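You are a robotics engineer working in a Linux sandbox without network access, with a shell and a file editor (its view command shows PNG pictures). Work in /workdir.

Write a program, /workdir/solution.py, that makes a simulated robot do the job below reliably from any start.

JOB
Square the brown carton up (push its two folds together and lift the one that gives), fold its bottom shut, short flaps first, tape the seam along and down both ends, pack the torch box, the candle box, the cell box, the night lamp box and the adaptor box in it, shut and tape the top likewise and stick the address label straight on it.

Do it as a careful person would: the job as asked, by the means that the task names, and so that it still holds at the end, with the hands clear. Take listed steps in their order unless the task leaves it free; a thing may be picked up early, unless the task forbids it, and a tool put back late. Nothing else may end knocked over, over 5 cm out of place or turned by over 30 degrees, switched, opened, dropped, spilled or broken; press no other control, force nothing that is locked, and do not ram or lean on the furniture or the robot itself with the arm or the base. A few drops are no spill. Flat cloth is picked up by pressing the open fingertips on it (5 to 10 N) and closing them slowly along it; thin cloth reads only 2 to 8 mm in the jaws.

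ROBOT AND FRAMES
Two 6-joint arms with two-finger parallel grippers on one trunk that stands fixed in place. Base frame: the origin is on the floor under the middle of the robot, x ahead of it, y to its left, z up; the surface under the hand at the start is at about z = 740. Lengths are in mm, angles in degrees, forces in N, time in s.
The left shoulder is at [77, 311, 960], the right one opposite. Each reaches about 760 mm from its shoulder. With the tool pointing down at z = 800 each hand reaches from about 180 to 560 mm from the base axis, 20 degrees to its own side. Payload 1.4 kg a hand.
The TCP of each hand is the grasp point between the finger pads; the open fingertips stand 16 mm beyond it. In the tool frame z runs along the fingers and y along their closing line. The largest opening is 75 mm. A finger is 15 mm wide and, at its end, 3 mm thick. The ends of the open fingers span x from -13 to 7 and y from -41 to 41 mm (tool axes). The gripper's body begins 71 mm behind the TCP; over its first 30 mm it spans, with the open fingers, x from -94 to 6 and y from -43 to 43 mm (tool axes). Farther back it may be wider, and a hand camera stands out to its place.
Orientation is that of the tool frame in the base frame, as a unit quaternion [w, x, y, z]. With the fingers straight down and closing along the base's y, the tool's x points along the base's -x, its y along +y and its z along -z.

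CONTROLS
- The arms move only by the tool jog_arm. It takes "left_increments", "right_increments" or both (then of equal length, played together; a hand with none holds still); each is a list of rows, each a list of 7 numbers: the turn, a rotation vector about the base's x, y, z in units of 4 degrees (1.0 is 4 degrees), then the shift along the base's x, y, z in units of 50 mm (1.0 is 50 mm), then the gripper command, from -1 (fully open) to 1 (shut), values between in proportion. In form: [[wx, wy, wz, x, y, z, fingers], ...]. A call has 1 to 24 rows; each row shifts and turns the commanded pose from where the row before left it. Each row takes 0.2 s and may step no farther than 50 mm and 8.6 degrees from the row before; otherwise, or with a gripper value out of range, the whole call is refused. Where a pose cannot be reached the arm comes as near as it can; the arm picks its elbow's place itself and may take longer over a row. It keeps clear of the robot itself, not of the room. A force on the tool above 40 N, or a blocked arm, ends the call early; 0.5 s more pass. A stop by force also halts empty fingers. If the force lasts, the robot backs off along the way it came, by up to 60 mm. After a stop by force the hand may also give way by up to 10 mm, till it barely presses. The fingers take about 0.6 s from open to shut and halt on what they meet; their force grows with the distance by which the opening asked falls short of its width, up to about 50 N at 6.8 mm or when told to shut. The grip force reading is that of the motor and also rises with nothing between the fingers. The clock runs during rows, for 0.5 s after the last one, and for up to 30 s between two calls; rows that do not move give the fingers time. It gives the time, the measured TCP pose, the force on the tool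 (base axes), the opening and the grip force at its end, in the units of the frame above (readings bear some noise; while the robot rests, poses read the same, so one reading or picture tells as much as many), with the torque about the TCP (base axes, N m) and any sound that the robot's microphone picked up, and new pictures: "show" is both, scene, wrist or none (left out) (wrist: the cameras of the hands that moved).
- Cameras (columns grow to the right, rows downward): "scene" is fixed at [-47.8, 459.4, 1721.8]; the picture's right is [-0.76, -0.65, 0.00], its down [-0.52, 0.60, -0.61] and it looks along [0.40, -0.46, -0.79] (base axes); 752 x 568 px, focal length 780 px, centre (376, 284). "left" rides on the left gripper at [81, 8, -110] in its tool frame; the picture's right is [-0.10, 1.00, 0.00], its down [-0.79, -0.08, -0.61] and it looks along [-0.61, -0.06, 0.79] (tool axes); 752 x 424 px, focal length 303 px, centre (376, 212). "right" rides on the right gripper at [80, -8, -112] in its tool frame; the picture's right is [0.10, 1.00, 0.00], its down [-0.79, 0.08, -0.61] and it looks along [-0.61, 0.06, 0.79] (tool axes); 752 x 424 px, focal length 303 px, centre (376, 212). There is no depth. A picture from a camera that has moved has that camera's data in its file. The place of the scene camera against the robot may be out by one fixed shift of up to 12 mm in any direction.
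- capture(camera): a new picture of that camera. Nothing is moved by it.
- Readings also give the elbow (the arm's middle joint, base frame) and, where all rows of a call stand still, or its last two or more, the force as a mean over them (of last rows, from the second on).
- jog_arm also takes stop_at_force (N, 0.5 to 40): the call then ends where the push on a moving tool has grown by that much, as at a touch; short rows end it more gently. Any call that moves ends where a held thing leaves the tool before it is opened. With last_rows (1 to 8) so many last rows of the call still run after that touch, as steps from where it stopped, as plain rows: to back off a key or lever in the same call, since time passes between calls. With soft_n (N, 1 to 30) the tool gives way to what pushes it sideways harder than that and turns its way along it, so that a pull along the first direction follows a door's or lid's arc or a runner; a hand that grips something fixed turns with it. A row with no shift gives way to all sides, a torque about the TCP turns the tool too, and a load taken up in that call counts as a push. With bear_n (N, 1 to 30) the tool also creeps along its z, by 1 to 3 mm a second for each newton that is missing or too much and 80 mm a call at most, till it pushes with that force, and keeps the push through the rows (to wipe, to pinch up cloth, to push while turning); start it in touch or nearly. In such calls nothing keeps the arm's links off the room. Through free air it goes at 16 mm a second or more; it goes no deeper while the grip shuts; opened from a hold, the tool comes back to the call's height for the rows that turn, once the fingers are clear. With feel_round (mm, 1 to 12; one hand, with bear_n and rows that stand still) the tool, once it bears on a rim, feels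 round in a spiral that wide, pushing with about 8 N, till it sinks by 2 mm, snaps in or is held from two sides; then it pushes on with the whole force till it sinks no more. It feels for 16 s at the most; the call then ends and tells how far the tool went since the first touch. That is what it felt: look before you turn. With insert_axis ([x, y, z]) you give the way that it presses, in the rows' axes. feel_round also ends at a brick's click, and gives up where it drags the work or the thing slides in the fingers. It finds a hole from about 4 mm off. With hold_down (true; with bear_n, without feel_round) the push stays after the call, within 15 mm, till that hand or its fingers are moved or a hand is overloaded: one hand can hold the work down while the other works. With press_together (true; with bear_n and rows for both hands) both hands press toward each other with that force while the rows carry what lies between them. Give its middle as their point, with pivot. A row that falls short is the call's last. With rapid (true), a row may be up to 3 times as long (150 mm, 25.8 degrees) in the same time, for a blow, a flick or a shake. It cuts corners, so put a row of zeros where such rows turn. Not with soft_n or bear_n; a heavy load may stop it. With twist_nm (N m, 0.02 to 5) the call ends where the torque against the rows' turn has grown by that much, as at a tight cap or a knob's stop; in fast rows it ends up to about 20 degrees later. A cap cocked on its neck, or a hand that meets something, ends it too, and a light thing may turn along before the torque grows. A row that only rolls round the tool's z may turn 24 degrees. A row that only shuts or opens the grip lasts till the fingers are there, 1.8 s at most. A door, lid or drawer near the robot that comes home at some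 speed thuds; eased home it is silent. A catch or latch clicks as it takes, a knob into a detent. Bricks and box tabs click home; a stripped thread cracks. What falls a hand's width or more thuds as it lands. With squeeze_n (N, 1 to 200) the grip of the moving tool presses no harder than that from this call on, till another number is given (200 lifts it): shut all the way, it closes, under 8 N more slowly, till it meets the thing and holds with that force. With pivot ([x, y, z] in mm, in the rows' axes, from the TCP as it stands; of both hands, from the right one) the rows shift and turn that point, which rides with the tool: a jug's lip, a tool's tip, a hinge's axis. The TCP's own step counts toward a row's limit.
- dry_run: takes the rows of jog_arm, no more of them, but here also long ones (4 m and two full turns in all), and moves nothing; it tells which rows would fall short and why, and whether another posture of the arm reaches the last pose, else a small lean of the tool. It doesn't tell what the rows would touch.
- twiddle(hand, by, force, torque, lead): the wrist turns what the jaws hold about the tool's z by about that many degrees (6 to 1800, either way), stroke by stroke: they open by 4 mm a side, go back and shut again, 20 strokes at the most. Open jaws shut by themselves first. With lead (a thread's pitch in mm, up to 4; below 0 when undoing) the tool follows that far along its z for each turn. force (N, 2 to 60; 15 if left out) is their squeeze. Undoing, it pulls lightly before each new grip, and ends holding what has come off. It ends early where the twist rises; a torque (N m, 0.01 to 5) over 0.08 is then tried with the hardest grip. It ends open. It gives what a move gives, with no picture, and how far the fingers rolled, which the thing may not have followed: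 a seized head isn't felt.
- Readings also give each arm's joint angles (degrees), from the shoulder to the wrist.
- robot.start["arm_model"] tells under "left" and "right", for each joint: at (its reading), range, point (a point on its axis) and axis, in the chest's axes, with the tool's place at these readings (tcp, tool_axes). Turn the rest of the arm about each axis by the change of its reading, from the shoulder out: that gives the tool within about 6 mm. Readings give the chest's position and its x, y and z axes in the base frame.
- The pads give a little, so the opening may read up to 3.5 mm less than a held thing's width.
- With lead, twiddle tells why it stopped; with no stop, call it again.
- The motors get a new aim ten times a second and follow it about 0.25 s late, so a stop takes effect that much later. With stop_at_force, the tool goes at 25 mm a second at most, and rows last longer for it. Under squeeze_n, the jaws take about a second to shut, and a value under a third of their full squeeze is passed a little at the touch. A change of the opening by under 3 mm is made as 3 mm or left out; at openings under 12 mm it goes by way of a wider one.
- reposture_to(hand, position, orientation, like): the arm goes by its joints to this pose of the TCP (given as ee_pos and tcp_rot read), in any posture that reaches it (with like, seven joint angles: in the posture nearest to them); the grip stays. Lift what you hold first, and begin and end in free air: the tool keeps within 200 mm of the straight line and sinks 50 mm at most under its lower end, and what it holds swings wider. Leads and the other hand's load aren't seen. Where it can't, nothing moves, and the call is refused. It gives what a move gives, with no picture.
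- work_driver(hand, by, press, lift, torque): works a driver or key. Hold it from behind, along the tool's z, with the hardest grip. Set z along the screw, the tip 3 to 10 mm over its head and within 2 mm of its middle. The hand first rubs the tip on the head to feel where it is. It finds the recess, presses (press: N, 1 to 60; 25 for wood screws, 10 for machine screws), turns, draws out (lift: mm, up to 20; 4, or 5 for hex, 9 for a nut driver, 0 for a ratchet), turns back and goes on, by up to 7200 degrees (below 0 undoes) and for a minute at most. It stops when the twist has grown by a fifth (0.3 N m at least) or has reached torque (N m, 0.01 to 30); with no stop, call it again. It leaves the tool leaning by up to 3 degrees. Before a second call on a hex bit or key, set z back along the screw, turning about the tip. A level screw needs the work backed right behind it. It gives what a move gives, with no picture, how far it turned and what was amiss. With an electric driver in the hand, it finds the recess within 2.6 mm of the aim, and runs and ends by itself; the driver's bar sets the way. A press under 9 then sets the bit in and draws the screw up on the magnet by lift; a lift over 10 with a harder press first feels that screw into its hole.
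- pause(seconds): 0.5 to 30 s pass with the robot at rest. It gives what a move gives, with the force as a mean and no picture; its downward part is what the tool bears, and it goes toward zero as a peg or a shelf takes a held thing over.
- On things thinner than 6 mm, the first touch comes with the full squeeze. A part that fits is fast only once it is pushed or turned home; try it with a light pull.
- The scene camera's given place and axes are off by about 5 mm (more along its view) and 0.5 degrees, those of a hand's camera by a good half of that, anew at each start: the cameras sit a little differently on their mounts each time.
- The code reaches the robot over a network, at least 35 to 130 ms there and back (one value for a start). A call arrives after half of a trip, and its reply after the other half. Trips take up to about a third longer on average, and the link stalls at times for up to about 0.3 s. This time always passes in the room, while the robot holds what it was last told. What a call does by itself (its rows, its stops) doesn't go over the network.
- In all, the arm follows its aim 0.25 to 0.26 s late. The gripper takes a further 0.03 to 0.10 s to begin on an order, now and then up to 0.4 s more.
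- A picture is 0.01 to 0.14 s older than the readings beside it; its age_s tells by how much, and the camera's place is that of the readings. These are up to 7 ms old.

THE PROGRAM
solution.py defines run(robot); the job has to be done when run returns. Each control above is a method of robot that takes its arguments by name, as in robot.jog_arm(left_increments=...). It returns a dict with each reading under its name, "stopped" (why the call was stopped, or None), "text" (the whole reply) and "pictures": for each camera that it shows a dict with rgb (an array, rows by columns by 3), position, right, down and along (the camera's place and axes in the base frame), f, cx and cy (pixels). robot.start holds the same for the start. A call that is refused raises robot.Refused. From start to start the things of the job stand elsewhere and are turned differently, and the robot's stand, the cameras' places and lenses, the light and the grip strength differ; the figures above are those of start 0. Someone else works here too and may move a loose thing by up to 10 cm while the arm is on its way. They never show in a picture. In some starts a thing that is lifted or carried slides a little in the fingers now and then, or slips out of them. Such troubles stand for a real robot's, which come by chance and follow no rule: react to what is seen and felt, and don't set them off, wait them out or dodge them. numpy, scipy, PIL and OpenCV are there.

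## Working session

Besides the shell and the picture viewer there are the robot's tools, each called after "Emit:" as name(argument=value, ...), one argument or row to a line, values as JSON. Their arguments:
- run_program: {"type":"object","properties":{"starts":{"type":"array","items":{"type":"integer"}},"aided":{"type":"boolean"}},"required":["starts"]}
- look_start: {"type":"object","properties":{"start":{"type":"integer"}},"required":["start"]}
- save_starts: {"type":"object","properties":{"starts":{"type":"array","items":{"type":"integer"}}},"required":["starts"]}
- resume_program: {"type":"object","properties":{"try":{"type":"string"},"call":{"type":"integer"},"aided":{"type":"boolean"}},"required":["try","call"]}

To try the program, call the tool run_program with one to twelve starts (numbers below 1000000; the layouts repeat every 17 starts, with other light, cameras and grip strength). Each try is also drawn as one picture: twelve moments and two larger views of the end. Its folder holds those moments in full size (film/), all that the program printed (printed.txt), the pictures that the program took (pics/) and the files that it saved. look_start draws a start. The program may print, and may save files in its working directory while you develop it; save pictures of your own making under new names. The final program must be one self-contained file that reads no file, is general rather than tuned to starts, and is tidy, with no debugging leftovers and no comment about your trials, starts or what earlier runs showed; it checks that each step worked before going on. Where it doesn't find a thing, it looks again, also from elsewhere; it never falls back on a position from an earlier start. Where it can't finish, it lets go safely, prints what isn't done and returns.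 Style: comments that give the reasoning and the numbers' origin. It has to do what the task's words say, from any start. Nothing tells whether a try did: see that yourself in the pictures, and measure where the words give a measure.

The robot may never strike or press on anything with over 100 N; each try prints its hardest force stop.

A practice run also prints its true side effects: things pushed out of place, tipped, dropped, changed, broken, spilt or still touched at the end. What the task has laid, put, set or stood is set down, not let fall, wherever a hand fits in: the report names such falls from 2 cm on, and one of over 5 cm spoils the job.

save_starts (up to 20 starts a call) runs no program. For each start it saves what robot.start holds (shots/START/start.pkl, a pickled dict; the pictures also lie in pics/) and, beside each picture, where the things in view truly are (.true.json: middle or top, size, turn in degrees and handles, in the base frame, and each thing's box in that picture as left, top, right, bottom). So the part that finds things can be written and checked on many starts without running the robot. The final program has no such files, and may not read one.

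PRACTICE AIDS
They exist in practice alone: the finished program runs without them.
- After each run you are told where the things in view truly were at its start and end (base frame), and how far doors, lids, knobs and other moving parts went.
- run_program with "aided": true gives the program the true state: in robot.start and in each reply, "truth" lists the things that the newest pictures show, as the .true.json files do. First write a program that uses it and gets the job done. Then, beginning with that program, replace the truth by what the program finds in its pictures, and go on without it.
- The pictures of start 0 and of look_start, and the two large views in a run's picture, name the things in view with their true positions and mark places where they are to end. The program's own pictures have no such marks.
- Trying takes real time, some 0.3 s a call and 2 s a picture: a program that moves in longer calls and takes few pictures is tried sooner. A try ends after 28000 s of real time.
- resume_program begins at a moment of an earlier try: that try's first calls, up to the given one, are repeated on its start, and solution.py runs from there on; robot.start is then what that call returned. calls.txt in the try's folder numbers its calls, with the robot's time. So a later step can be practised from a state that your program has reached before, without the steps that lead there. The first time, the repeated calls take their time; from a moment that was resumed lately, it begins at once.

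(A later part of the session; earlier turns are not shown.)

Emit:
run_program(
  starts=[221,222,224,225,227,228,229,231,233,234,235,237],
)

```text
start 221: the program ran to its end; ended at 1383 s after 873 calls; force stops 0; side effects: none; picture: runs/084_start221/film.png
truly, at the start (base frame, mm): brown carton middle [357.0, -87.0, 742.0], turned -98.0 degrees; torch box middle [278.0, 232.0, 759.0], turned 166.0 degrees; brown carton inside top [313.0, -81.0, 818.0], turned -98.0 degrees; candle box middle [258.0, 123.0, 755.0], turned 158.0 degrees; cell box middle [394.0, 113.0, 752.0], turned -142.0 degrees; night lamp box middle [498.0, 177.0, 760.0], turned 177.0 degrees; adaptor box middle [508.0, 80.0, 760.0], turned -115.0 degrees; address label middle [618.0, -350.0, 815.0], turned -74.0 degrees; leaking battery middle [325.0, 430.0, 771.0], turned -90.0 degrees; lantern hood middle [405.0, 580.0, 874.0], turned -90.0 degrees; lantern globe middle [405.0, 580.0, 834.0], turned -90.0 degrees; reflector middle [405.0, 580.0, 820.0], turned -90.0 degrees; brown carton front bottom flap middle [269.0, -76.0, 742.0], turned to 0.0 degrees (shut 90.0, open 0.0); brown carton back bottom flap middle [249.0, -224.0, 751.0], turned to 0.0 degrees (shut 90.0, open 0.0); brown carton back wall middle [337.0, -236.0, 751.0], turned to 178.0 degrees (shut 90.0, open 0.0); lamp unit middle [405.0, 580.0, 821.0], turned -90.0 degrees
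truly, at the end (base frame, mm): brown carton middle [406.0, -17.0, 792.0], turned 156.0 degrees; address label middle [437.0, 58.0, 845.0], turned -114.0 degrees; leaking battery middle [325.0, 430.0, 771.0], turned -90.0 degrees; lantern hood middle [405.0, 580.0, 874.0], turned -90.0 degrees; red tape gun middle [393.0, -433.0, 769.0], turned -3.0 degrees; lantern globe middle [405.0, 580.0, 834.0], turned -90.0 degrees; brown carton right top flap middle [368.0, 86.0, 839.0], turned to 90.0 degrees (shut 90.0, open 0.0); reflector middle [405.0, 580.0, 820.0], turned -90.0 degrees; lamp unit middle [405.0, 580.0, 821.0], turned -90.0 degrees; brown carton back top flap middle [448.0, 91.0, 843.0], turned to 90.3 degrees (shut 90.0, open 0.0); scrap tray middle [475.0, 415.0, 755.0], turned -93.0 degrees; brown carton right wall middle [333.0, 101.0, 792.0], turned to 87.4 degrees (shut 90.0, open 0.0); screw collar middle [405.0, 580.0, 797.0], turned -90.0 degrees; brown carton back wall middle [463.0, 126.0, 792.0], turned to 92.6 degrees (shut 90.0, open 0.0); lantern base middle [405.0, 580.0, 766.0], turned -90.0 degrees; brown carton front top flap middle [422.0, 18.0, 843.0], turned to 90.2 degrees (shut 90.0, open 0.0)
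truly, parts that move: brown carton front bottom flap turns from 90 (shut) to 0 (open) degrees: 0 at the start, -4.7 to 90.4 on the way, 90 at the end; brown carton back bottom flap turns from 90 (shut) to 0 (open) degrees: 0 at the start, -12.4 to 90.4 on the way, 90 at the end; brown carton back wall turns from 90 (shut) to 0 (open) degrees: 178 at the start, 45 to 178 on the way, 92.6 at the end; brown carton left bottom flap turns from 90 (shut) to 0 (open) degrees: 0 at the start, 0 to 148.6 on the way, 89.7 at the end; brown carton left wall turns from 90 (shut) to 0 (open) degrees: 2 at the start, 2 to 135 on the way, 87.4 at the end; brown carton right bottom flap turns from 90 (shut) to 0 (open) degrees: -0 at the start, -0.2 to 151.8 on the way, 89.7 at the end; brown carton right wall turns from 90 (shut) to 0 (open) degrees: 2 at the start, 2 to 135 on the way, 87.4 at the end; brown carton front top flap turns from 90 (shut) to 0 (open) degrees: 0 at the start, -2.8 to 90.3 on the way, 90.2 at the end

start 222: the program ran to its end; ended at 766 s after 406 calls; force stops 0; side effects: none; picture: runs/084_start222/film.png
truly, at the start (base frame, mm): torch box middle [236.0, 354.0, 759.0], turned -23.0 degrees; brown carton inside top [241.0, -4.0, 818.0], turned -91.0 degrees; candle box middle [294.0, 196.0, 755.0], turned -8.0 degrees; cell box middle [460.0, 220.0, 752.0], turned -161.0 degrees; night lamp box middle [463.0, 332.0, 760.0], turned -158.0 degrees; adaptor box middle [513.0, 43.0, 760.0], turned 20.0 degrees; address label middle [503.0, -177.0, 815.0], turned -105.0 degrees; lantern hood middle [355.0, 680.0, 874.0], turned -90.0 degrees; lantern globe middle [355.0, 680.0, 834.0], turned -90.0 degrees; reflector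 middle [355.0, 680.0, 820.0], turned -90.0 degrees; lamp unit middle [355.0, 680.0, 821.0], turned -90.0 degrees; leaking battery middle [275.0, 530.0, 771.0], turned -90.0 degrees; screw collar middle [355.0, 680.0, 797.0], turned -90.0 degrees; red tape gun middle [350.0, -390.0, 769.0], turned 5.0 degrees; lantern base middle [355.0, 680.0, 766.0], turned -90.0 degrees; scrap tray middle [425.0, 515.0, 755.0], turned -93.0 degrees
truly, at the end (base frame, mm): brown carton middle [459.0, 226.0, 742.0], turned -98.0 degrees; torch box middle [236.0, 354.0, 759.0], turned -23.0 degrees; candle box middle [249.0, 193.0, 755.0], turned -93.0 degrees; cell box middle [248.0, -45.0, 752.0], turned 102.0 degrees; night lamp box middle [366.0, -152.0, 760.0], turned 175.0 degrees; address label middle [503.0, -177.0, 815.0], turned -105.0 degrees; brown carton back bottom flap middle [362.0, 173.0, 879.0], turned to 1.2 degrees (shut 90.0, open 0.0); brown carton left bottom flap middle [386.0, 316.0, 812.0], turned to 0.2 degrees (shut 90.0, open 0.0); brown carton back wall middle [450.0, 160.0, 880.0], turned to 116.3 degrees (shut 90.0, open 0.0); brown carton left wall middle [470.0, 304.0, 812.0], turned to 63.7 degrees (shut 90.0, open 0.0); red tape gun middle [350.0, -390.0, 769.0], turned 5.0 degrees; brown carton back top flap middle [538.0, 148.0, 880.0], turned to -0.2 degrees (shut 90.0, open 0.0); brown carton left top flap middle [554.0, 292.0, 812.0], turned to 0.0 degrees (shut 90.0, open 0.0); brown carton front bottom flap middle [371.0, 239.0, 742.0], turned to 0.2 degrees (shut 90.0, open 0.0); leaking battery middle [275.0, 530.0, 771.0], turned -90.0 degrees; brown carton right bottom flap middle [354.0, 94.0, 810.0], turned to -0.5 degrees (shut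 90.0, open 0.0)
truly, parts that move: brown carton right wall turns from 90 (shut) to 0 (open) degrees: 2 at the start, 2 to 135 on the way, 63.7 at the end; brown carton right top flap turns from 90 (shut) to 0 (open) degrees: -0 at the start, -0 to -0 on the way, -0 at the end; brown carton right bottom flap turns from 90 (shut) to 0 (open) degrees: -0 at the start, -0.8 to -0 on the way, -0.5 at the end; brown carton back wall turns from 90 (shut) to 0 (open) degrees: 178 at the start, 45 to 178 on the way, 116.3 at the end; brown carton back top flap turns from 90 (shut) to 0 (open) degrees: 0 at the start, -0.2 to 0 on the way, -0.2 at the end; brown carton back bottom flap turns from 90 (shut) to 0 (open) degrees: 0 at the start, 0 to 2.9 on the way, 1.2 at the end; brown carton left wall turns from 90 (shut) to 0 (open) degrees: 2 at the start, 2 to 102.2 on the way, 63.7 at the end; brown carton left top flap turns from 90 (shut) to 0 (open) degrees: 0 at the start, 0 to 0 on the way, 0 at the end

start 224: the program ran to its end; ended at 1254 s after 834 calls; force stops 0; side effects: none; picture: runs/084_start224/film.png
truly, at the start (base frame, mm): brown carton middle [467.0, -10.0, 742.0], turned -82.0 degrees; torch box middle [336.0, 297.0, 759.0], turned 4.0 degrees; brown carton inside top [423.0, -17.0, 818.0], turned -82.0 degrees; candle box middle [330.0, 175.0, 755.0], turned -66.0 degrees; cell box middle [512.0, 279.0, 752.0], turned -51.0 degrees; night lamp box middle [647.0, 275.0, 760.0], turned 104.0 degrees; adaptor box middle [643.0, 173.0, 760.0], turned 120.0 degrees; address label middle [659.0, -273.0, 815.0], turned -104.0 degrees; brown carton back bottom flap middle [401.0, -171.0, 751.0], turned to 0.0 degrees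 (shut 90.0, open 0.0); brown carton front bottom flap middle [379.0, -23.0, 742.0], turned to 0.0 degrees (shut 90.0, open 0.0); brown carton left bottom flap middle [378.0, 12.0, 748.0], turned to 0.0 degrees (shut 90.0, open 0.0); brown carton back wall middle [489.0, -158.0, 751.0], turned to 178.0 degrees (shut 90.0, open 0.0); leaking battery middle [375.0, 480.0, 771.0], turned -90.0 degrees; brown carton left wall middle [462.0, 25.0, 748.0], turned to 2.0 degrees (shut 90.0, open 0.0); brown carton back top flap middle [577.0, -145.0, 751.0], turned to 0.0 degrees (shut 90.0, open 0.0); screw collar middle [455.0, 630.0, 797.0], turned -90.0 degrees
truly, at the end (base frame, mm): brown carton middle [409.0, 14.0, 792.0], turned 154.0 degrees; address label middle [438.0, 88.0, 846.0], turned -115.0 degrees; brown carton right top flap middle [375.0, 116.0, 838.0], turned to 91.3 degrees (shut 90.0, open 0.0); red tape gun middle [427.0, -435.0, 769.0], turned 12.0 degrees; leaking battery middle [375.0, 480.0, 771.0], turned -90.0 degrees; brown carton back top flap middle [457.0, 119.0, 843.0], turned to 90.3 degrees (shut 90.0, open 0.0); brown carton right wall middle [340.0, 132.0, 792.0], turned to 89.0 degrees (shut 90.0, open 0.0); brown carton back wall middle [473.0, 153.0, 792.0], turned to 91.0 degrees (shut 90.0, open 0.0); lantern hood middle [455.0, 630.0, 874.0], turned -90.0 degrees; brown carton front top flap middle [425.0, 48.0, 843.0], turned to 90.3 degrees (shut 90.0, open 0.0); lantern globe middle [455.0, 630.0, 834.0], turned -90.0 degrees; scrap tray middle [525.0, 465.0, 755.0], turned -93.0 degrees; reflector middle [455.0, 630.0, 820.0], turned -90.0 degrees; lamp unit middle [455.0, 630.0, 821.0], turned -90.0 degrees; brown carton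 left top flap middle [507.0, 51.0, 839.0], turned to 90.0 degrees (shut 90.0, open 0.0); screw collar middle [455.0, 630.0, 797.0], turned -90.0 degrees
truly, parts that move: brown carton back bottom flap turns from 90 (shut) to 0 (open) degrees: 0 at the start, -18.9 to 90.4 on the way, 90.2 at the end; brown carton front bottom flap turns from 90 (shut) to 0 (open) degrees: 0 at the start, -18.3 to 90.4 on the way, 90 at the end; brown carton left bottom flap turns from 90 (shut) to 0 (open) degrees: 0 at the start, 0 to 142.4 on the way, 89.7 at the end; brown carton back wall turns from 90 (shut) to 0 (open) degrees: 178 at the start, 45.4 to 178 on the way, 91 at the end; brown carton left wall turns from 90 (shut) to 0 (open) degrees: 2 at the start, 2 to 134.6 on the way, 89 at the end; brown carton back top flap turns from 90 (shut) to 0 (open) degrees: 0 at the start, -16 to 91 on the way, 90.3 at the end; brown carton front top flap turns from 90 (shut) to 0 (open) degrees: 0 at the start, -20.9 to 90.4 on the way, 90.3 at the end; brown carton left top flap turns from 90 (shut) to 0 (open) degrees: 0 at the start, -1.5 to 100.7 on the way, 90 at the end

start 225: the program ran to its end; ended at 1564 s after 950 calls; force stops 0; side effects: none; picture: runs/084_start225/film.png
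truly, at the start (base frame, mm): brown carton middle [379.0, 41.0, 742.0], turned -103.0 degrees; torch box middle [344.0, 352.0, 759.0], turned -49.0 degrees; brown carton inside top [335.0, 51.0, 818.0], turned -103.0 degrees; candle box middle [366.0, 217.0, 755.0], turned -7.0 degrees; cell box middle [452.0, 317.0, 752.0], turned 84.0 degrees; night lamp box middle [585.0, 126.0, 760.0], turned -53.0 degrees; adaptor box middle [523.0, 226.0, 760.0], turned -73.0 degrees; address label middle [538.0, -218.0, 815.0], turned -102.0 degrees; brown carton back bottom flap middle [259.0, -86.0, 751.0], turned to 0.0 degrees (shut 90.0, open 0.0); brown carton back wall middle [346.0, -105.0, 751.0], turned to 178.0 degrees (shut 90.0, open 0.0); brown carton front bottom flap middle [292.0, 61.0, 742.0], turned to 0.0 degrees (shut 90.0, open 0.0); brown carton left bottom flap middle [303.0, 94.0, 748.0], turned to 0.0 degrees (shut 90.0, open 0.0); brown carton left wall middle [386.0, 76.0, 748.0], turned to 2.0 degrees (shut 90.0, open 0.0); brown carton back top flap middle [433.0, -124.0, 751.0], turned to 0.0 degrees (shut 90.0, open 0.0); brown carton front top flap middle [465.0, 22.0, 742.0], turned to 0.0 degrees (shut 90.0, open 0.0); leaking battery middle [325.0, 480.0, 771.0], turned -90.0 degrees
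truly, at the end (base frame, mm): brown carton middle [478.0, 172.0, 792.0], turned -23.0 degrees; address label middle [450.0, 104.0, 845.0], turned -113.0 degrees; brown carton left top flap middle [383.0, 130.0, 839.0], turned to 90.0 degrees (shut 90.0, open 0.0); red tape gun middle [423.0, -414.0, 769.0], turned -1.0 degrees; leaking battery middle [325.0, 480.0, 771.0], turned -90.0 degrees; brown carton front top flap middle [463.0, 137.0, 843.0], turned to 90.3 degrees (shut 90.0, open 0.0); brown carton left wall middle [348.0, 143.0, 792.0], turned to 87.4 degrees (shut 90.0, open 0.0); lantern hood middle [405.0, 630.0, 874.0], turned -90.0 degrees; brown carton back top flap middle [439.0, 63.0, 843.0], turned to 90.2 degrees (shut 90.0, open 0.0); lantern globe middle [405.0, 630.0, 834.0], turned -90.0 degrees; label feeder middle [564.0, -224.0, 777.0], turned -102.0 degrees; scrap tray middle [475.0, 465.0, 755.0], turned -93.0 degrees; reflector middle [405.0, 630.0, 820.0], turned -90.0 degrees; lamp unit middle [405.0, 630.0, 821.0], turned -90.0 degrees; screw collar middle [405.0, 630.0, 797.0], turned -90.0 degrees; brown carton right top flap middle [518.0, 70.0, 839.0], turned to 90.0 degrees (shut 90.0, open 0.0)
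truly, parts that move: brown carton back bottom flap turns from 90 (shut) to 0 (open) degrees: 0 at the start, -10.6 to 90.4 on the way, 90 at the end; brown carton back wall turns from 90 (shut) to 0 (open) degrees: 178 at the start, 45.1 to 178 on the way, 92.6 at the end; brown carton front bottom flap turns from 90 (shut) to 0 (open) degrees: 0 at the start, -4 to 90.4 on the way, 90 at the end; brown carton left bottom flap turns from 90 (shut) to 0 (open) degrees: 0 at the start, 0 to 146.8 on the way, 89.7 at the end; brown carton left wall turns from 90 (shut) to 0 (open) degrees: 2 at the start, 2 to 96.2 on the way, 87.4 at the end; brown carton back top flap turns from 90 (shut) to 0 (open) degrees: 0 at the start, -3.5 to 90.3 on the way, 90.2 at the end; brown carton front top flap turns from 90 (shut) to 0 (open) degrees: 0 at the start, -1 to 90.4 on the way, 90.3 at the end; brown carton left top flap turns from 90 (shut) to 0 (open) degrees: 0 at the start, 0 to 148.7 on the way, 90 at the end

start 227: the program ran to its end; ended at 1214 s after 809 calls; force stops 0; side effects: none; picture: runs/084_start227/film.png
truly, at the start (base frame, mm): brown carton middle [321.0, -77.0, 742.0], turned -100.0 degrees; torch box middle [348.0, 267.0, 759.0], turned 23.0 degrees; brown carton inside top [277.0, -70.0, 818.0], turned -100.0 degrees; candle box middle [276.0, 131.0, 755.0], turned 118.0 degrees; cell box middle [535.0, 255.0, 752.0], turned 120.0 degrees; night lamp box middle [479.0, 120.0, 760.0], turned 17.0 degrees; adaptor box middle [550.0, -137.0, 760.0], turned 76.0 degrees; address label middle [560.0, -283.0, 815.0], turned -107.0 degrees; leaking battery middle [325.0, 430.0, 771.0], turned -90.0 degrees; lantern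 hood middle [405.0, 580.0, 874.0], turned -90.0 degrees; brown carton back wall middle [296.0, -225.0, 751.0], turned to 178.0 degrees (shut 90.0, open 0.0); brown carton back top flap middle [383.0, -240.0, 751.0], turned to 0.0 degrees (shut 90.0, open 0.0); lantern globe middle [405.0, 580.0, 834.0], turned -90.0 degrees; reflector middle [405.0, 580.0, 820.0], turned -90.0 degrees; lamp unit middle [405.0, 580.0, 821.0], turned -90.0 degrees; brown carton front top flap middle [408.0, -92.0, 742.0], turned to 0.0 degrees (shut 90.0, open 0.0)
truly, at the end (base frame, mm): brown carton middle [417.0, -29.0, 792.0], turned 149.0 degrees; address label middle [458.0, 32.0, 845.0], turned -123.0 degrees; lantern hood middle [405.0, 580.0, 874.0], turned -90.0 degrees; leaking battery middle [325.0, 430.0, 771.0], turned -90.0 degrees; lantern globe middle [405.0, 580.0, 834.0], turned -90.0 degrees; brown carton right top flap middle [391.0, 77.0, 839.0], turned to 90.0 degrees (shut 90.0, open 0.0); reflector middle [405.0, 580.0, 820.0], turned -90.0 degrees; red tape gun middle [428.0, -466.0, 769.0], turned -6.0 degrees; lamp unit middle [405.0, 580.0, 821.0], turned -90.0 degrees; scrap tray middle [475.0, 415.0, 755.0], turned -93.0 degrees; screw collar middle [405.0, 580.0, 797.0], turned -90.0 degrees; brown carton right wall middle [358.0, 96.0, 792.0], turned to 87.5 degrees (shut 90.0, open 0.0); brown carton back top flap middle [471.0, 73.0, 843.0], turned to 90.3 degrees (shut 90.0, open 0.0); brown carton back wall middle [491.0, 105.0, 792.0], turned to 92.5 degrees (shut 90.0, open 0.0); lantern base middle [405.0, 580.0, 766.0], turned -90.0 degrees; label feeder middle [585.0, -291.0, 777.0], turned -107.0 degrees
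truly, parts that move: brown carton back wall turns from 90 (shut) to 0 (open) degrees: 178 at the start, 45 to 178 on the way, 92.5 at the end; brown carton back top flap turns from 90 (shut) to 0 (open) degrees: 0 at the start, -2.3 to 90.4 on the way, 90.3 at the end; brown carton front top flap turns from 90 (shut) to 0 (open) degrees: 0 at the start, -3.7 to 90.3 on the way, 90.3 at the end; brown carton left top flap turns from 90 (shut) to 0 (open) degrees: 0 at the start, -3.4 to 106.7 on the way, 90 at the end; brown carton left wall turns from 90 (shut) to 0 (open) degrees: 2 at the start, 2 to 98.9 on the way, 87.5 at the end; brown carton back bottom flap turns from 90 (shut) to 0 (open) degrees: 0 at the start, -18.3 to 90.4 on the way, 90 at the end; brown carton front bottom flap turns from 90 (shut) to 0 (open) degrees: 0 at the start, -18.8 to 90.3 on the way, 90 at the end; brown carton left bottom flap turns from 90 (shut) to 0 (open) degrees: 0 at the start, -0.1 to 150.3 on the way, 89.7 at the end

start 228: the program ran to its end; ended at 1405 s after 911 calls; force stops 0; side effects: none; picture: runs/084_start228/film.png
truly, at the start (base frame, mm): brown carton middle [459.0, -157.0, 742.0], turned -89.0 degrees; torch box middle [555.0, 4.0, 759.0], turned -3.0 degrees; brown carton inside top [414.0, -158.0, 818.0], turned -89.0 degrees; candle box middle [373.0, 42.0, 755.0], turned 155.0 degrees; cell box middle [548.0, 123.0, 752.0], turned 152.0 degrees; night lamp box middle [455.0, 157.0, 760.0], turned -102.0 degrees; adaptor box middle [703.0, 127.0, 760.0], turned -91.0 degrees; address label middle [688.0, -383.0, 815.0], turned -102.0 degrees; brown carton back bottom flap middle [372.0, -308.0, 751.0], turned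 to 0.0 degrees (shut 90.0, open 0.0); brown carton front bottom flap middle [370.0, -158.0, 742.0], turned to 0.0 degrees (shut 90.0, open 0.0); brown carton back wall middle [461.0, -307.0, 751.0], turned to 178.0 degrees (shut 90.0, open 0.0); brown carton left bottom flap middle [374.0, -123.0, 748.0], turned to 0.0 degrees (shut 90.0, open 0.0); lantern hood middle [505.0, 480.0, 874.0], turned -90.0 degrees; leaking battery middle [425.0, 330.0, 771.0], turned -90.0 degrees; lantern globe middle [505.0, 480.0, 834.0], turned -90.0 degrees; brown carton left wall middle [459.0, -122.0, 748.0], turned to 2.0 degrees (shut 90.0, open 0.0)
truly, at the end (base frame, mm): brown carton middle [400.0, -31.0, 792.0], turned 151.0 degrees; address label middle [430.0, 40.0, 845.0], turned -119.0 degrees; lantern hood middle [505.0, 480.0, 874.0], turned -90.0 degrees; leaking battery middle [425.0, 330.0, 771.0], turned -90.0 degrees; lantern globe middle [505.0, 480.0, 834.0], turned -90.0 degrees; reflector middle [505.0, 480.0, 820.0], turned -90.0 degrees; lamp unit middle [505.0, 480.0, 821.0], turned -90.0 degrees; screw collar middle [505.0, 480.0, 797.0], turned -90.0 degrees; brown carton right top flap middle [370.0, 75.0, 835.0], turned to 96.4 degrees (shut 90.0, open 0.0); brown carton back top flap middle [449.0, 73.0, 843.0], turned to 90.3 degrees (shut 90.0, open 0.0); brown carton right wall middle [336.0, 91.0, 792.0], turned to 87.4 degrees (shut 90.0, open 0.0); lantern base middle [505.0, 480.0, 766.0], turned -90.0 degrees; brown carton back wall middle [468.0, 107.0, 792.0], turned to 92.6 degrees (shut 90.0, open 0.0); scrap tray middle [575.0, 315.0, 755.0], turned -93.0 degrees; brown carton front top flap middle [418.0, 2.0, 843.0], turned to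 90.3 degrees (shut 90.0, open 0.0)
truly, parts that move: brown carton back bottom flap turns from 90 (shut) to 0 (open) degrees: 0 at the start, -7.1 to 90.4 on the way, 90.1 at the end; brown carton front bottom flap turns from 90 (shut) to 0 (open) degrees: 0 at the start, -0.1 to 90.3 on the way, 90 at the end; brown carton back wall turns from 90 (shut) to 0 (open) degrees: 178 at the start, 45 to 178 on the way, 92.6 at the end; brown carton left bottom flap turns from 90 (shut) to 0 (open) degrees: 0 at the start, 0 to 149.7 on the way, 89.7 at the end; brown carton left wall turns from 90 (shut) to 0 (open) degrees: 2 at the start, 2 to 135 on the way, 87.4 at the end; brown carton back top flap turns from 90 (shut) to 0 (open) degrees: 0 at the start, -0.6 to 90.5 on the way, 90.3 at the end; brown carton front top flap turns from 90 (shut) to 0 (open) degrees: 0 at the start, -2.1 to 90.4 on the way, 90.3 at the end; brown carton left top flap turns from 90 (shut) to 0 (open) degrees: 0 at the start, -3.5 to 100.8 on the way, 90 at the end

start 229: the program ran to its end; ended at 1143 s after 782 calls; force stops 0; side effects: none; picture: runs/084_start229/film.png
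truly, at the start (base frame, mm): brown carton middle [432.0, 21.0, 742.0], turned -119.0 degrees; torch box middle [354.0, 309.0, 759.0], turned 134.0 degrees; brown carton inside top [393.0, 43.0, 818.0], turned -119.0 degrees; candle box middle [325.0, 206.0, 755.0], turned -2.0 degrees; cell box middle [480.0, 302.0, 752.0], turned -168.0 degrees; night lamp box middle [574.0, 205.0, 760.0], turned -175.0 degrees; adaptor box middle [624.0, 298.0, 760.0], turned -56.0 degrees; address label middle [601.0, -161.0, 815.0], turned -85.0 degrees; brown carton back bottom flap middle [282.0, -68.0, 751.0], turned to 0.0 degrees (shut 90.0, open 0.0); brown carton right bottom flap middle [269.0, -100.0, 744.0], turned to -0.0 degrees (shut 90.0, open 0.0); brown carton back wall middle [360.0, -110.0, 751.0], turned to 178.0 degrees (shut 90.0, open 0.0); brown carton right wall middle [344.0, -141.0, 744.0], turned to 2.0 degrees (shut 90.0, open 0.0); brown carton front bottom flap middle [354.0, 64.0, 742.0], turned to 0.0 degrees (shut 90.0, open 0.0); brown carton left bottom flap middle [374.0, 93.0, 748.0], turned to 0.0 degrees (shut 90.0, open 0.0); brown carton back top flap middle [438.0, -153.0, 751.0], turned to 0.0 degrees (shut 90.0, open 0.0); brown carton right top flap middle [418.0, -182.0, 744.0], turned to -0.0 degrees (shut 90.0, open 0.0)
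truly, at the end (base frame, mm): brown carton middle [485.0, 143.0, 792.0], turned -30.0 degrees; address label middle [454.0, 74.0, 845.0], turned -119.0 degrees; red tape gun middle [419.0, -336.0, 769.0], turned -11.0 degrees; brown carton left top flap middle [387.0, 113.0, 838.0], turned to 92.0 degrees (shut 90.0, open 0.0); brown carton front top flap middle [466.0, 110.0, 843.0], turned to 90.3 degrees (shut 90.0, open 0.0); brown carton left wall middle [353.0, 130.0, 792.0], turned to 87.4 degrees (shut 90.0, open 0.0); leaking battery middle [375.0, 530.0, 771.0], turned -90.0 degrees; brown carton back top flap middle [433.0, 39.0, 843.0], turned to 90.2 degrees (shut 90.0, open 0.0); lantern hood middle [455.0, 680.0, 874.0], turned -90.0 degrees; scrap tray middle [525.0, 515.0, 755.0], turned -93.0 degrees; lantern globe middle [455.0, 680.0, 834.0], turned -90.0 degrees; brown carton right top flap middle [513.0, 37.0, 839.0], turned to 90.0 degrees (shut 90.0, open 0.0)
truly, parts that move: brown carton back bottom flap turns from 90 (shut) to 0 (open) degrees: 0 at the start, -11.8 to 90.3 on the way, 90 at the end; brown carton right bottom flap turns from 90 (shut) to 0 (open) degrees: -0 at the start, -1 to 151 on the way, 89.7 at the end; brown carton back wall turns from 90 (shut) to 0 (open) degrees: 178 at the start, 45 to 178 on the way, 92.6 at the end; brown carton right wall turns from 90 (shut) to 0 (open) degrees: 2 at the start, 2 to 135 on the way, 87.4 at the end; brown carton front bottom flap turns from 90 (shut) to 0 (open) degrees: 0 at the start, -4.7 to 90.4 on the way, 90 at the end; brown carton left bottom flap turns from 90 (shut) to 0 (open) degrees: 0 at the start, 0 to 151.5 on the way, 89.7 at the end; brown carton back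 top flap turns from 90 (shut) to 0 (open) degrees: 0 at the start, -4.5 to 90.4 on the way, 90.2 at the end; brown carton right top flap turns from 90 (shut) to 0 (open) degrees: -0 at the start, -4.2 to 100.6 on the way, 90 at the end

start 231: the program ran to its end; ended at 1368 s after 888 calls; force stops 0; side effects: none; picture: runs/084_start231/film.png
truly, at the start (base frame, mm): brown carton middle [377.0, -77.0, 742.0], turned -84.0 degrees; torch box middle [500.0, 255.0, 759.0], turned 158.0 degrees; brown carton inside top [333.0, -81.0, 818.0], turned -84.0 degrees; candle box middle [376.0, 134.0, 755.0], turned 164.0 degrees; cell box middle [605.0, 89.0, 752.0], turned -116.0 degrees; night lamp box middle [671.0, 215.0, 760.0], turned -164.0 degrees; adaptor box middle [597.0, -139.0, 760.0], turned -12.0 degrees; address label middle [677.0, -294.0, 815.0], turned -78.0 degrees; brown carton back bottom flap middle [303.0, -234.0, 751.0], turned to 0.0 degrees (shut 90.0, open 0.0); brown carton back wall middle [392.0, -226.0, 751.0], turned to 178.0 degrees (shut 90.0, open 0.0); brown carton right bottom flap middle [311.0, -269.0, 744.0], turned to -0.0 degrees (shut 90.0, open 0.0); brown carton right wall middle [395.0, -261.0, 744.0], turned to 2.0 degrees (shut 90.0, open 0.0); brown carton left wall middle [374.0, -42.0, 748.0], turned to 2.0 degrees (shut 90.0, open 0.0); brown carton left bottom flap middle [289.0, -50.0, 748.0], turned to 0.0 degrees (shut 90.0, open 0.0); brown carton front bottom flap middle [289.0, -85.0, 742.0], turned to 0.0 degrees (shut 90.0, open 0.0); brown carton back top flap middle [480.0, -217.0, 751.0], turned to 0.0 degrees (shut 90.0, open 0.0)
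truly, at the end (base frame, mm): brown carton middle [406.0, -5.0, 792.0], turned 152.0 degrees; address label middle [444.0, 70.0, 845.0], turned -117.0 degrees; leaking battery middle [425.0, 430.0, 771.0], turned -90.0 degrees; brown carton right top flap middle [375.0, 99.0, 838.0], turned to 91.6 degrees (shut 90.0, open 0.0); lantern hood middle [505.0, 580.0, 874.0], turned -90.0 degrees; brown carton back top flap middle [456.0, 99.0, 843.0], turned to 90.3 degrees (shut 90.0, open 0.0); brown carton right wall middle [341.0, 116.0, 792.0], turned to 88.4 degrees (shut 90.0, open 0.0); lantern globe middle [505.0, 580.0, 834.0], turned -90.0 degrees; brown carton back wall middle [474.0, 133.0, 792.0], turned to 91.6 degrees (shut 90.0, open 0.0); reflector middle [505.0, 580.0, 820.0], turned -90.0 degrees; lamp unit middle [505.0, 580.0, 821.0], turned -90.0 degrees; screw collar middle [505.0, 580.0, 797.0], turned -90.0 degrees; brown carton front top flap middle [424.0, 29.0, 843.0], turned to 90.2 degrees (shut 90.0, open 0.0); scrap tray middle [575.0, 415.0, 755.0], turned -93.0 degrees; red tape gun middle [547.0, -459.0, 769.0], turned -2.0 degrees; brown carton left top flap middle [505.0, 29.0, 839.0], turned to 89.9 degrees (shut 90.0, open 0.0)
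truly, parts that move: brown carton back bottom flap turns from 90 (shut) to 0 (open) degrees: 0 at the start, -7.7 to 90.5 on the way, 90 at the end; brown carton back wall turns from 90 (shut) to 0 (open) degrees: 178 at the start, 45.3 to 178 on the way, 91.6 at the end; brown carton right bottom flap turns from 90 (shut) to 0 (open) degrees: -0 at the start, -0.4 to 154.2 on the way, 90.6 at the end; brown carton right wall turns from 90 (shut) to 0 (open) degrees: 2 at the start, 2 to 134.7 on the way, 88.4 at the end; brown carton left wall turns from 90 (shut) to 0 (open) degrees: 2 at the start, 2 to 96 on the way, 88.4 at the end; brown carton left bottom flap turns from 90 (shut) to 0 (open) degrees: 0 at the start, 0 to 157.8 on the way, 89.7 at the end; brown carton front bottom flap turns from 90 (shut) to 0 (open) degrees: 0 at the start, -5.3 to 90.6 on the way, 90 at the end; brown carton back top flap turns from 90 (shut) to 0 (open) degrees: 0 at the start, -13.5 to 90.6 on the way, 90.3 at the end

start 233: the program ran to its end; ended at 1205 s after 811 calls; force stops 0; side effects: none; picture: runs/084_start233/film.png
truly, at the start (base frame, mm): brown carton middle [410.0, 35.0, 742.0], turned -90.0 degrees; torch box middle [343.0, 399.0, 759.0], turned 116.0 degrees; brown carton inside top [365.0, 35.0, 818.0], turned -90.0 degrees; candle box middle [605.0, 250.0, 755.0], turned -42.0 degrees; cell box middle [471.0, 354.0, 752.0], turned -162.0 degrees; night lamp box middle [302.0, 205.0, 760.0], turned -101.0 degrees; adaptor box middle [663.0, 0.0, 760.0], turned -79.0 degrees; address label middle [630.0, -210.0, 815.0], turned -90.0 degrees; leaking battery middle [375.0, 530.0, 771.0], turned -90.0 degrees; screw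 collar middle [455.0, 680.0, 797.0], turned -90.0 degrees; red tape gun middle [439.0, -351.0, 769.0], turned 2.0 degrees; lantern base middle [455.0, 680.0, 766.0], turned -90.0 degrees; scrap tray middle [525.0, 515.0, 755.0], turned -93.0 degrees; brown carton right bottom flap middle [325.0, -150.0, 744.0], turned to -0.0 degrees (shut 90.0, open 0.0); brown carton right wall middle [410.0, -150.0, 744.0], turned to 2.0 degrees (shut 90.0, open 0.0); brown carton back bottom flap middle [321.0, -115.0, 751.0], turned to 0.0 degrees (shut 90.0, open 0.0)
truly, at the end (base frame, mm): brown carton middle [471.0, 127.0, 792.0], turned -26.0 degrees; address label middle [438.0, 58.0, 845.0], turned -117.0 degrees; red tape gun middle [441.0, -351.0, 769.0], turned 2.0 degrees; brown carton left top flap middle [375.0, 91.0, 839.0], turned to 90.0 degrees (shut 90.0, open 0.0); brown carton front top flap middle [455.0, 93.0, 843.0], turned to 90.3 degrees (shut 90.0, open 0.0); leaking battery middle [375.0, 530.0, 771.0], turned -90.0 degrees; brown carton left wall middle [340.0, 107.0, 792.0], turned to 87.5 degrees (shut 90.0, open 0.0); brown carton back top flap middle [426.0, 21.0, 843.0], turned to 90.2 degrees (shut 90.0, open 0.0); lantern hood middle [455.0, 680.0, 874.0], turned -90.0 degrees; scrap tray middle [525.0, 515.0, 755.0], turned -93.0 degrees; brown carton right top flap middle [506.0, 23.0, 839.0], turned to 90.0 degrees (shut 90.0, open 0.0); lantern globe middle [455.0, 680.0, 834.0], turned -90.0 degrees
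truly, parts that move: brown carton right bottom flap turns from 90 (shut) to 0 (open) degrees: -0 at the start, -1.4 to 151.2 on the way, 89.7 at the end; brown carton right wall turns from 90 (shut) to 0 (open) degrees: 2 at the start, 2 to 135 on the way, 87.5 at the end; brown carton back bottom flap turns from 90 (shut) to 0 (open) degrees: 0 at the start, -13.1 to 90.4 on the way, 90 at the end; brown carton back wall turns from 90 (shut) to 0 (open) degrees: 178 at the start, 45 to 178 on the way, 92.5 at the end; brown carton back top flap turns from 90 (shut) to 0 (open) degrees: 0 at the start, -3.2 to 90.3 on the way, 90.2 at the end; brown carton left bottom flap turns from 90 (shut) to 0 (open) degrees: 0 at the start, 0 to 147.2 on the way, 89.7 at the end; brown carton left top flap turns from 90 (shut) to 0 (open) degrees: 0 at the start, 0 to 149 on the way, 90 at the end; brown carton left wall turns from 90 (shut) to 0 (open) degrees: 2 at the start, 2 to 135 on the way, 87.5 at the end

start 234: the program ran to its end; ended at 1337 s after 904 calls; force stops 0; side effects: none; picture: runs/084_start234/film.png
truly, at the start (base frame, mm): brown carton middle [467.0, -45.0, 742.0], turned -91.0 degrees; torch box middle [662.0, 232.0, 759.0], turned 159.0 degrees; brown carton inside top [423.0, -44.0, 818.0], turned -91.0 degrees; candle box middle [392.0, 127.0, 755.0], turned 15.0 degrees; cell box middle [527.0, 169.0, 752.0], turned 144.0 degrees; night lamp box middle [673.0, -106.0, 760.0], turned -136.0 degrees; adaptor box middle [666.0, 47.0, 760.0], turned -83.0 degrees; address label middle [648.0, -294.0, 815.0], turned -83.0 degrees; lantern hood middle [505.0, 580.0, 874.0], turned -90.0 degrees; leaking battery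 middle [425.0, 430.0, 771.0], turned -90.0 degrees; lantern globe middle [505.0, 580.0, 834.0], turned -90.0 degrees; reflector middle [505.0, 580.0, 820.0], turned -90.0 degrees; lamp unit middle [505.0, 580.0, 821.0], turned -90.0 degrees; screw collar middle [505.0, 580.0, 797.0], turned -90.0 degrees; lantern base middle [505.0, 580.0, 766.0], turned -90.0 degrees; scrap tray middle [575.0, 415.0, 755.0], turned -93.0 degrees
truly, at the end (base frame, mm): brown carton middle [411.0, -9.0, 792.0], turned 146.0 degrees; address label middle [458.0, 58.0, 845.0], turned -122.0 degrees; leaking battery middle [425.0, 430.0, 771.0], turned -90.0 degrees; brown carton right top flap middle [392.0, 98.0, 839.0], turned to 90.4 degrees (shut 90.0, open 0.0); lantern hood middle [505.0, 580.0, 874.0], turned -90.0 degrees; brown carton right wall middle [359.0, 119.0, 792.0], turned to 88.0 degrees (shut 90.0, open 0.0); brown carton back top flap middle [472.0, 90.0, 843.0], turned to 90.3 degrees (shut 90.0, open 0.0); lantern globe middle [505.0, 580.0, 834.0], turned -90.0 degrees; red tape gun middle [473.0, -474.0, 769.0], turned -9.0 degrees; reflector middle [505.0, 580.0, 820.0], turned -90.0 degrees; brown carton back wall middle [493.0, 121.0, 792.0], turned to 92.0 degrees (shut 90.0, open 0.0); lamp unit middle [505.0, 580.0, 821.0], turned -90.0 degrees; screw collar middle [505.0, 580.0, 797.0], turned -90.0 degrees; brown carton front top flap middle [433.0, 23.0, 843.0], turned to 90.3 degrees (shut 90.0, open 0.0); scrap tray middle [575.0, 415.0, 755.0], turned -93.0 degrees; lantern base middle [505.0, 580.0, 766.0], turned -90.0 degrees
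truly, parts that move: brown carton right bottom flap turns from 90 (shut) to 0 (open) degrees: -0 at the start, -0.4 to 150.3 on the way, 89.7 at the end; brown carton back bottom flap turns from 90 (shut) to 0 (open) degrees: 0 at the start, -9.3 to 90.4 on the way, 90 at the end; brown carton back wall turns from 90 (shut) to 0 (open) degrees: 178 at the start, 45.3 to 178 on the way, 92 at the end; brown carton back top flap turns from 90 (shut) to 0 (open) degrees: 0 at the start, -7.4 to 90.5 on the way, 90.3 at the end; brown carton left bottom flap turns from 90 (shut) to 0 (open) degrees: 0 at the start, -0.6 to 148.9 on the way, 89.9 at the end; brown carton front bottom flap turns from 90 (shut) to 0 (open) degrees: 0 at the start, -4.4 to 90.4 on the way, 90 at the end; brown carton left wall turns from 90 (shut) to 0 (open) degrees: 2 at the start, 2 to 95.9 on the way, 88 at the end; brown carton left top flap turns from 90 (shut) to 0 (open) degrees: 0 at the start, -3.6 to 106 on the way, 90 at the end

start 235: the program ran to its end; ended at 1308 s after 828 calls; force stops 0; side effects: none; picture: runs/084_start235/film.png
truly, at the start (base frame, mm): brown carton middle [402.0, -146.0, 742.0], turned -76.0 degrees; torch box middle [368.0, 253.0, 759.0], turned -65.0 degrees; brown carton inside top [359.0, -157.0, 818.0], turned -76.0 degrees; candle box middle [340.0, 99.0, 755.0], turned -108.0 degrees; cell box middle [467.0, 59.0, 752.0], turned 74.0 degrees; night lamp box middle [583.0, 125.0, 760.0], turned -64.0 degrees; adaptor box middle [621.0, -159.0, 760.0], turned 144.0 degrees; address label middle [704.0, -354.0, 815.0], turned -98.0 degrees; brown carton front bottom flap middle [316.0, -168.0, 742.0], turned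 to 0.0 degrees (shut 90.0, open 0.0); brown carton left bottom flap middle [311.0, -133.0, 748.0], turned to 0.0 degrees (shut 90.0, open 0.0); brown carton left wall middle [393.0, -112.0, 748.0], turned to 2.0 degrees (shut 90.0, open 0.0); brown carton back bottom flap middle [352.0, -313.0, 751.0], turned to 0.0 degrees (shut 90.0, open 0.0); brown carton back wall middle [438.0, -292.0, 751.0], turned to 178.0 degrees (shut 90.0, open 0.0); brown carton left top flap middle [476.0, -92.0, 748.0], turned to 0.0 degrees (shut 90.0, open 0.0); brown carton front top flap middle [488.0, -125.0, 742.0], turned to 0.0 degrees (shut 90.0, open 0.0); brown carton back top flap middle [524.0, -270.0, 751.0], turned to 0.0 degrees (shut 90.0, open 0.0)
truly, at the end (base frame, mm): brown carton middle [404.0, -35.0, 792.0], turned 144.0 degrees; address label middle [444.0, 34.0, 845.0], turned -127.0 degrees; lantern hood middle [505.0, 530.0, 874.0], turned -90.0 degrees; leaking battery middle [425.0, 380.0, 771.0], turned -90.0 degrees; lantern globe middle [505.0, 530.0, 834.0], turned -90.0 degrees; reflector middle [505.0, 530.0, 820.0], turned -90.0 degrees; lamp unit middle [505.0, 530.0, 821.0], turned -90.0 degrees; brown carton right top flap middle [388.0, 73.0, 839.0], turned to 90.6 degrees (shut 90.0, open 0.0); screw collar middle [505.0, 530.0, 797.0], turned -90.0 degrees; brown carton right wall middle [357.0, 95.0, 792.0], turned to 87.5 degrees (shut 90.0, open 0.0); brown carton back top flap middle [467.0, 61.0, 843.0], turned to 90.3 degrees (shut 90.0, open 0.0); lantern base middle [505.0, 530.0, 766.0], turned -90.0 degrees; scrap tray middle [575.0, 365.0, 755.0], turned -93.0 degrees; red tape gun middle [491.0, -531.0, 769.0], turned 1.0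 degrees; brown carton back wall middle [490.0, 92.0, 792.0], turned to 92.5 degrees (shut 90.0, open 0.0); brown carton front top flap middle [426.0, -4.0, 843.0], turned to 90.3 degrees (shut 90.0, open 0.0)
truly, parts that move: brown carton front bottom flap turns from 90 (shut) to 0 (open) degrees: 0 at the start, -5.4 to 90.4 on the way, 90 at the end; brown carton left bottom flap turns from 90 (shut) to 0 (open) degrees: 0 at the start, 0 to 147.2 on the way, 89.7 at the end; brown carton left wall turns from 90 (shut) to 0 (open) degrees: 2 at the start, 2 to 135 on the way, 87.5 at the end; brown carton back bottom flap turns from 90 (shut) to 0 (open) degrees: 0 at the start, -6 to 90.4 on the way, 90 at the end; brown carton back wall turns from 90 (shut) to 0 (open) degrees: 178 at the start, 45 to 178 on the way, 92.5 at the end; brown carton left top flap turns from 90 (shut) to 0 (open) degrees: 0 at the start, -3.6 to 106 on the way, 90 at the end; brown carton front top flap turns from 90 (shut) to 0 (open) degrees: 0 at the start, -4 to 90.4 on the way, 90.3 at the end; brown carton back top flap turns from 90 (shut) to 0 (open) degrees: 0 at the start, -5.9 to 90.4 on the way, 90.3 at the end

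start 237: the program ran to its end; ended at 1538 s after 961 calls; force stops 0; side effects: none; picture: runs/084_start237/film.png
truly, at the start (base frame, mm): brown carton middle [510.0, -115.0, 742.0], turned -90.0 degrees; torch box middle [398.0, 259.0, 759.0], turned 34.0 degrees; brown carton inside top [465.0, -115.0, 818.0], turned -90.0 degrees; candle box middle [586.0, 135.0, 755.0], turned -74.0 degrees; cell box middle [710.0, 148.0, 752.0], turned -31.0 degrees; night lamp box middle [556.0, 259.0, 760.0], turned 3.0 degrees; adaptor box middle [691.0, -37.0, 760.0], turned -101.0 degrees; address label middle [730.0, -360.0, 815.0], turned -90.0 degrees; brown carton front bottom flap middle [421.0, -115.0, 742.0], turned to 0.0 degrees (shut 90.0, open 0.0); brown carton left bottom flap middle [425.0, -80.0, 748.0], turned to 0.0 degrees (shut 90.0, open 0.0); brown carton back bottom flap middle [421.0, -265.0, 751.0], turned to 0.0 degrees (shut 90.0, open 0.0); leaking battery middle [475.0, 380.0, 771.0], turned -90.0 degrees; lantern hood middle [555.0, 530.0, 874.0], turned -90.0 degrees; lantern globe middle [555.0, 530.0, 834.0], turned -90.0 degrees; reflector middle [555.0, 530.0, 820.0], turned -90.0 degrees; lamp unit middle [555.0, 530.0, 821.0], turned -90.0 degrees
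truly, at the end (base frame, mm): brown carton middle [472.0, 182.0, 792.0], turned -25.0 degrees; address label middle [443.0, 118.0, 845.0], turned -114.0 degrees; brown carton left top flap middle [377.0, 142.0, 837.0], turned to 93.1 degrees (shut 90.0, open 0.0); brown carton front top flap middle [457.0, 147.0, 843.0], turned to 90.3 degrees (shut 90.0, open 0.0); brown carton left wall middle [342.0, 157.0, 792.0], turned to 87.4 degrees (shut 90.0, open 0.0); leaking battery middle [475.0, 380.0, 771.0], turned -90.0 degrees; lantern hood middle [555.0, 530.0, 874.0], turned -90.0 degrees; brown carton back top flap middle [430.0, 74.0, 843.0], turned to 90.3 degrees (shut 90.0, open 0.0); lantern globe middle [555.0, 530.0, 834.0], turned -90.0 degrees; reflector middle [555.0, 530.0, 820.0], turned -90.0 degrees; lamp unit middle [555.0, 530.0, 821.0], turned -90.0 degrees; brown carton right top flap middle [510.0, 78.0, 839.0], turned to 90.0 degrees (shut 90.0, open 0.0); screw collar middle [555.0, 530.0, 797.0], turned -90.0 degrees; red tape gun middle [540.0, -500.0, 769.0], turned 2.0 degrees; brown carton back wall middle [415.0, 39.0, 792.0], turned to 92.6 degrees (shut 90.0, open 0.0)
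truly, parts that move: brown carton front bottom flap turns from 90 (shut) to 0 (open) degrees: 0 at the start, -2 to 90.3 on the way, 90 at the end; brown carton left bottom flap turns from 90 (shut) to 0 (open) degrees: 0 at the start, 0 to 149.9 on the way, 89.7 at the end; brown carton back bottom flap turns from 90 (shut) to 0 (open) degrees: 0 at the start, -7 to 90.4 on the way, 90 at the end; brown carton left wall turns from 90 (shut) to 0 (open) degrees: 2 at the start, 2 to 100.3 on the way, 87.4 at the end; brown carton back wall turns from 90 (shut) to 0 (open) degrees: 178 at the start, 45 to 178 on the way, 92.6 at the end; brown carton left top flap turns from 90 (shut) to 0 (open) degrees: 0 at the start, -4.2 to 153.4 on the way, 93.1 at the end; brown carton back top flap turns from 90 (shut) to 0 (open) degrees: 0 at the start, -19.8 to 90.4 on the way, 90.3 at the end; brown carton front top flap turns from 90 (shut) to 0 (open) degrees: 0 at the start, -14.1 to 90.4 on the way, 90.3 at the end
```

```bash
cd /workdir; ls runs | tail -15; for d in runs/084_start*; do echo "## $d"; awk '/^==/{st=$2} /TROUBLE/{print NR" "st": "substr($0,1,160)}' $d/out.txt; done
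```

```text
081_start211
082_start212
083_start212
084_start221
084_start222
084_start224
084_start225
084_start227
084_start228
084_start229
084_start231
084_start233
084_start234
084_start235
084_start237
## runs/084_start221
38 0: !! TROUBLE stopped in row 4 (left hand): the held thing left the tool; the commanded pose is now the measured one
50 0: !! TROUBLE stopped in row 4 (left hand): the held thing left the tool; the commanded pose is now the measured one
63 0: !! TROUBLE the candle box has been moved
## runs/084_start222
38 0: !! TROUBLE stopped in row 4 (left hand): the held thing left the tool; the commanded pose is now the measured one
155 0: !! TROUBLE no room to square up
164 0: !! TROUBLE no room to square up
173 0: !! TROUBLE no room to square up
182 0: !! TROUBLE no room to square up
191 0: !! TROUBLE no room to square up
200 0: !! TROUBLE no room to square up
209 0: !! TROUBLE no room to square up
218 0: !! TROUBLE no room to square up
227 0: !! TROUBLE no room to square up
236 0: !! TROUBLE no room to square up
245 0: !! TROUBLE no room to square up
254 0: !! TROUBLE no room to square up
263 0: !! TROUBLE no room to square up
## runs/084_start224
## runs/084_start225
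25 0: !! TROUBLE the candle box has been moved
80 0: !! TROUBLE stopped in row 4 (left hand): the held thing left the tool; the commanded pose is now the measured one
## runs/084_start227
## runs/084_start228
24 0: !! TROUBLE the torch box has been moved
35 0: !! TROUBLE the torch box has been moved
356 11: !! TROUBLE a flap jams
## runs/084_start229
## runs/084_start231
102 2: !! TROUBLE a flap jams
415 13: !! TROUBLE stopped in row 22 (right hand): the held thing left the tool; the commanded pose is now the measured one
## runs/084_start233
132 2: !! TROUBLE a flap sprang open again
## runs/084_start234
33 0: !! TROUBLE stopped in row 4 (left hand): the held thing left the tool; the commanded pose is now the measured one
167 2: !! TROUBLE a flap jams
## runs/084_start235
24 0: !! TROUBLE the candle box has been moved
## runs/084_start237
249 5: !! TROUBLE stopped in row 4 (left hand): the held thing left the tool; the commanded pose is now the measured one
381 11: !! TROUBLE no room to fold the flaps
```

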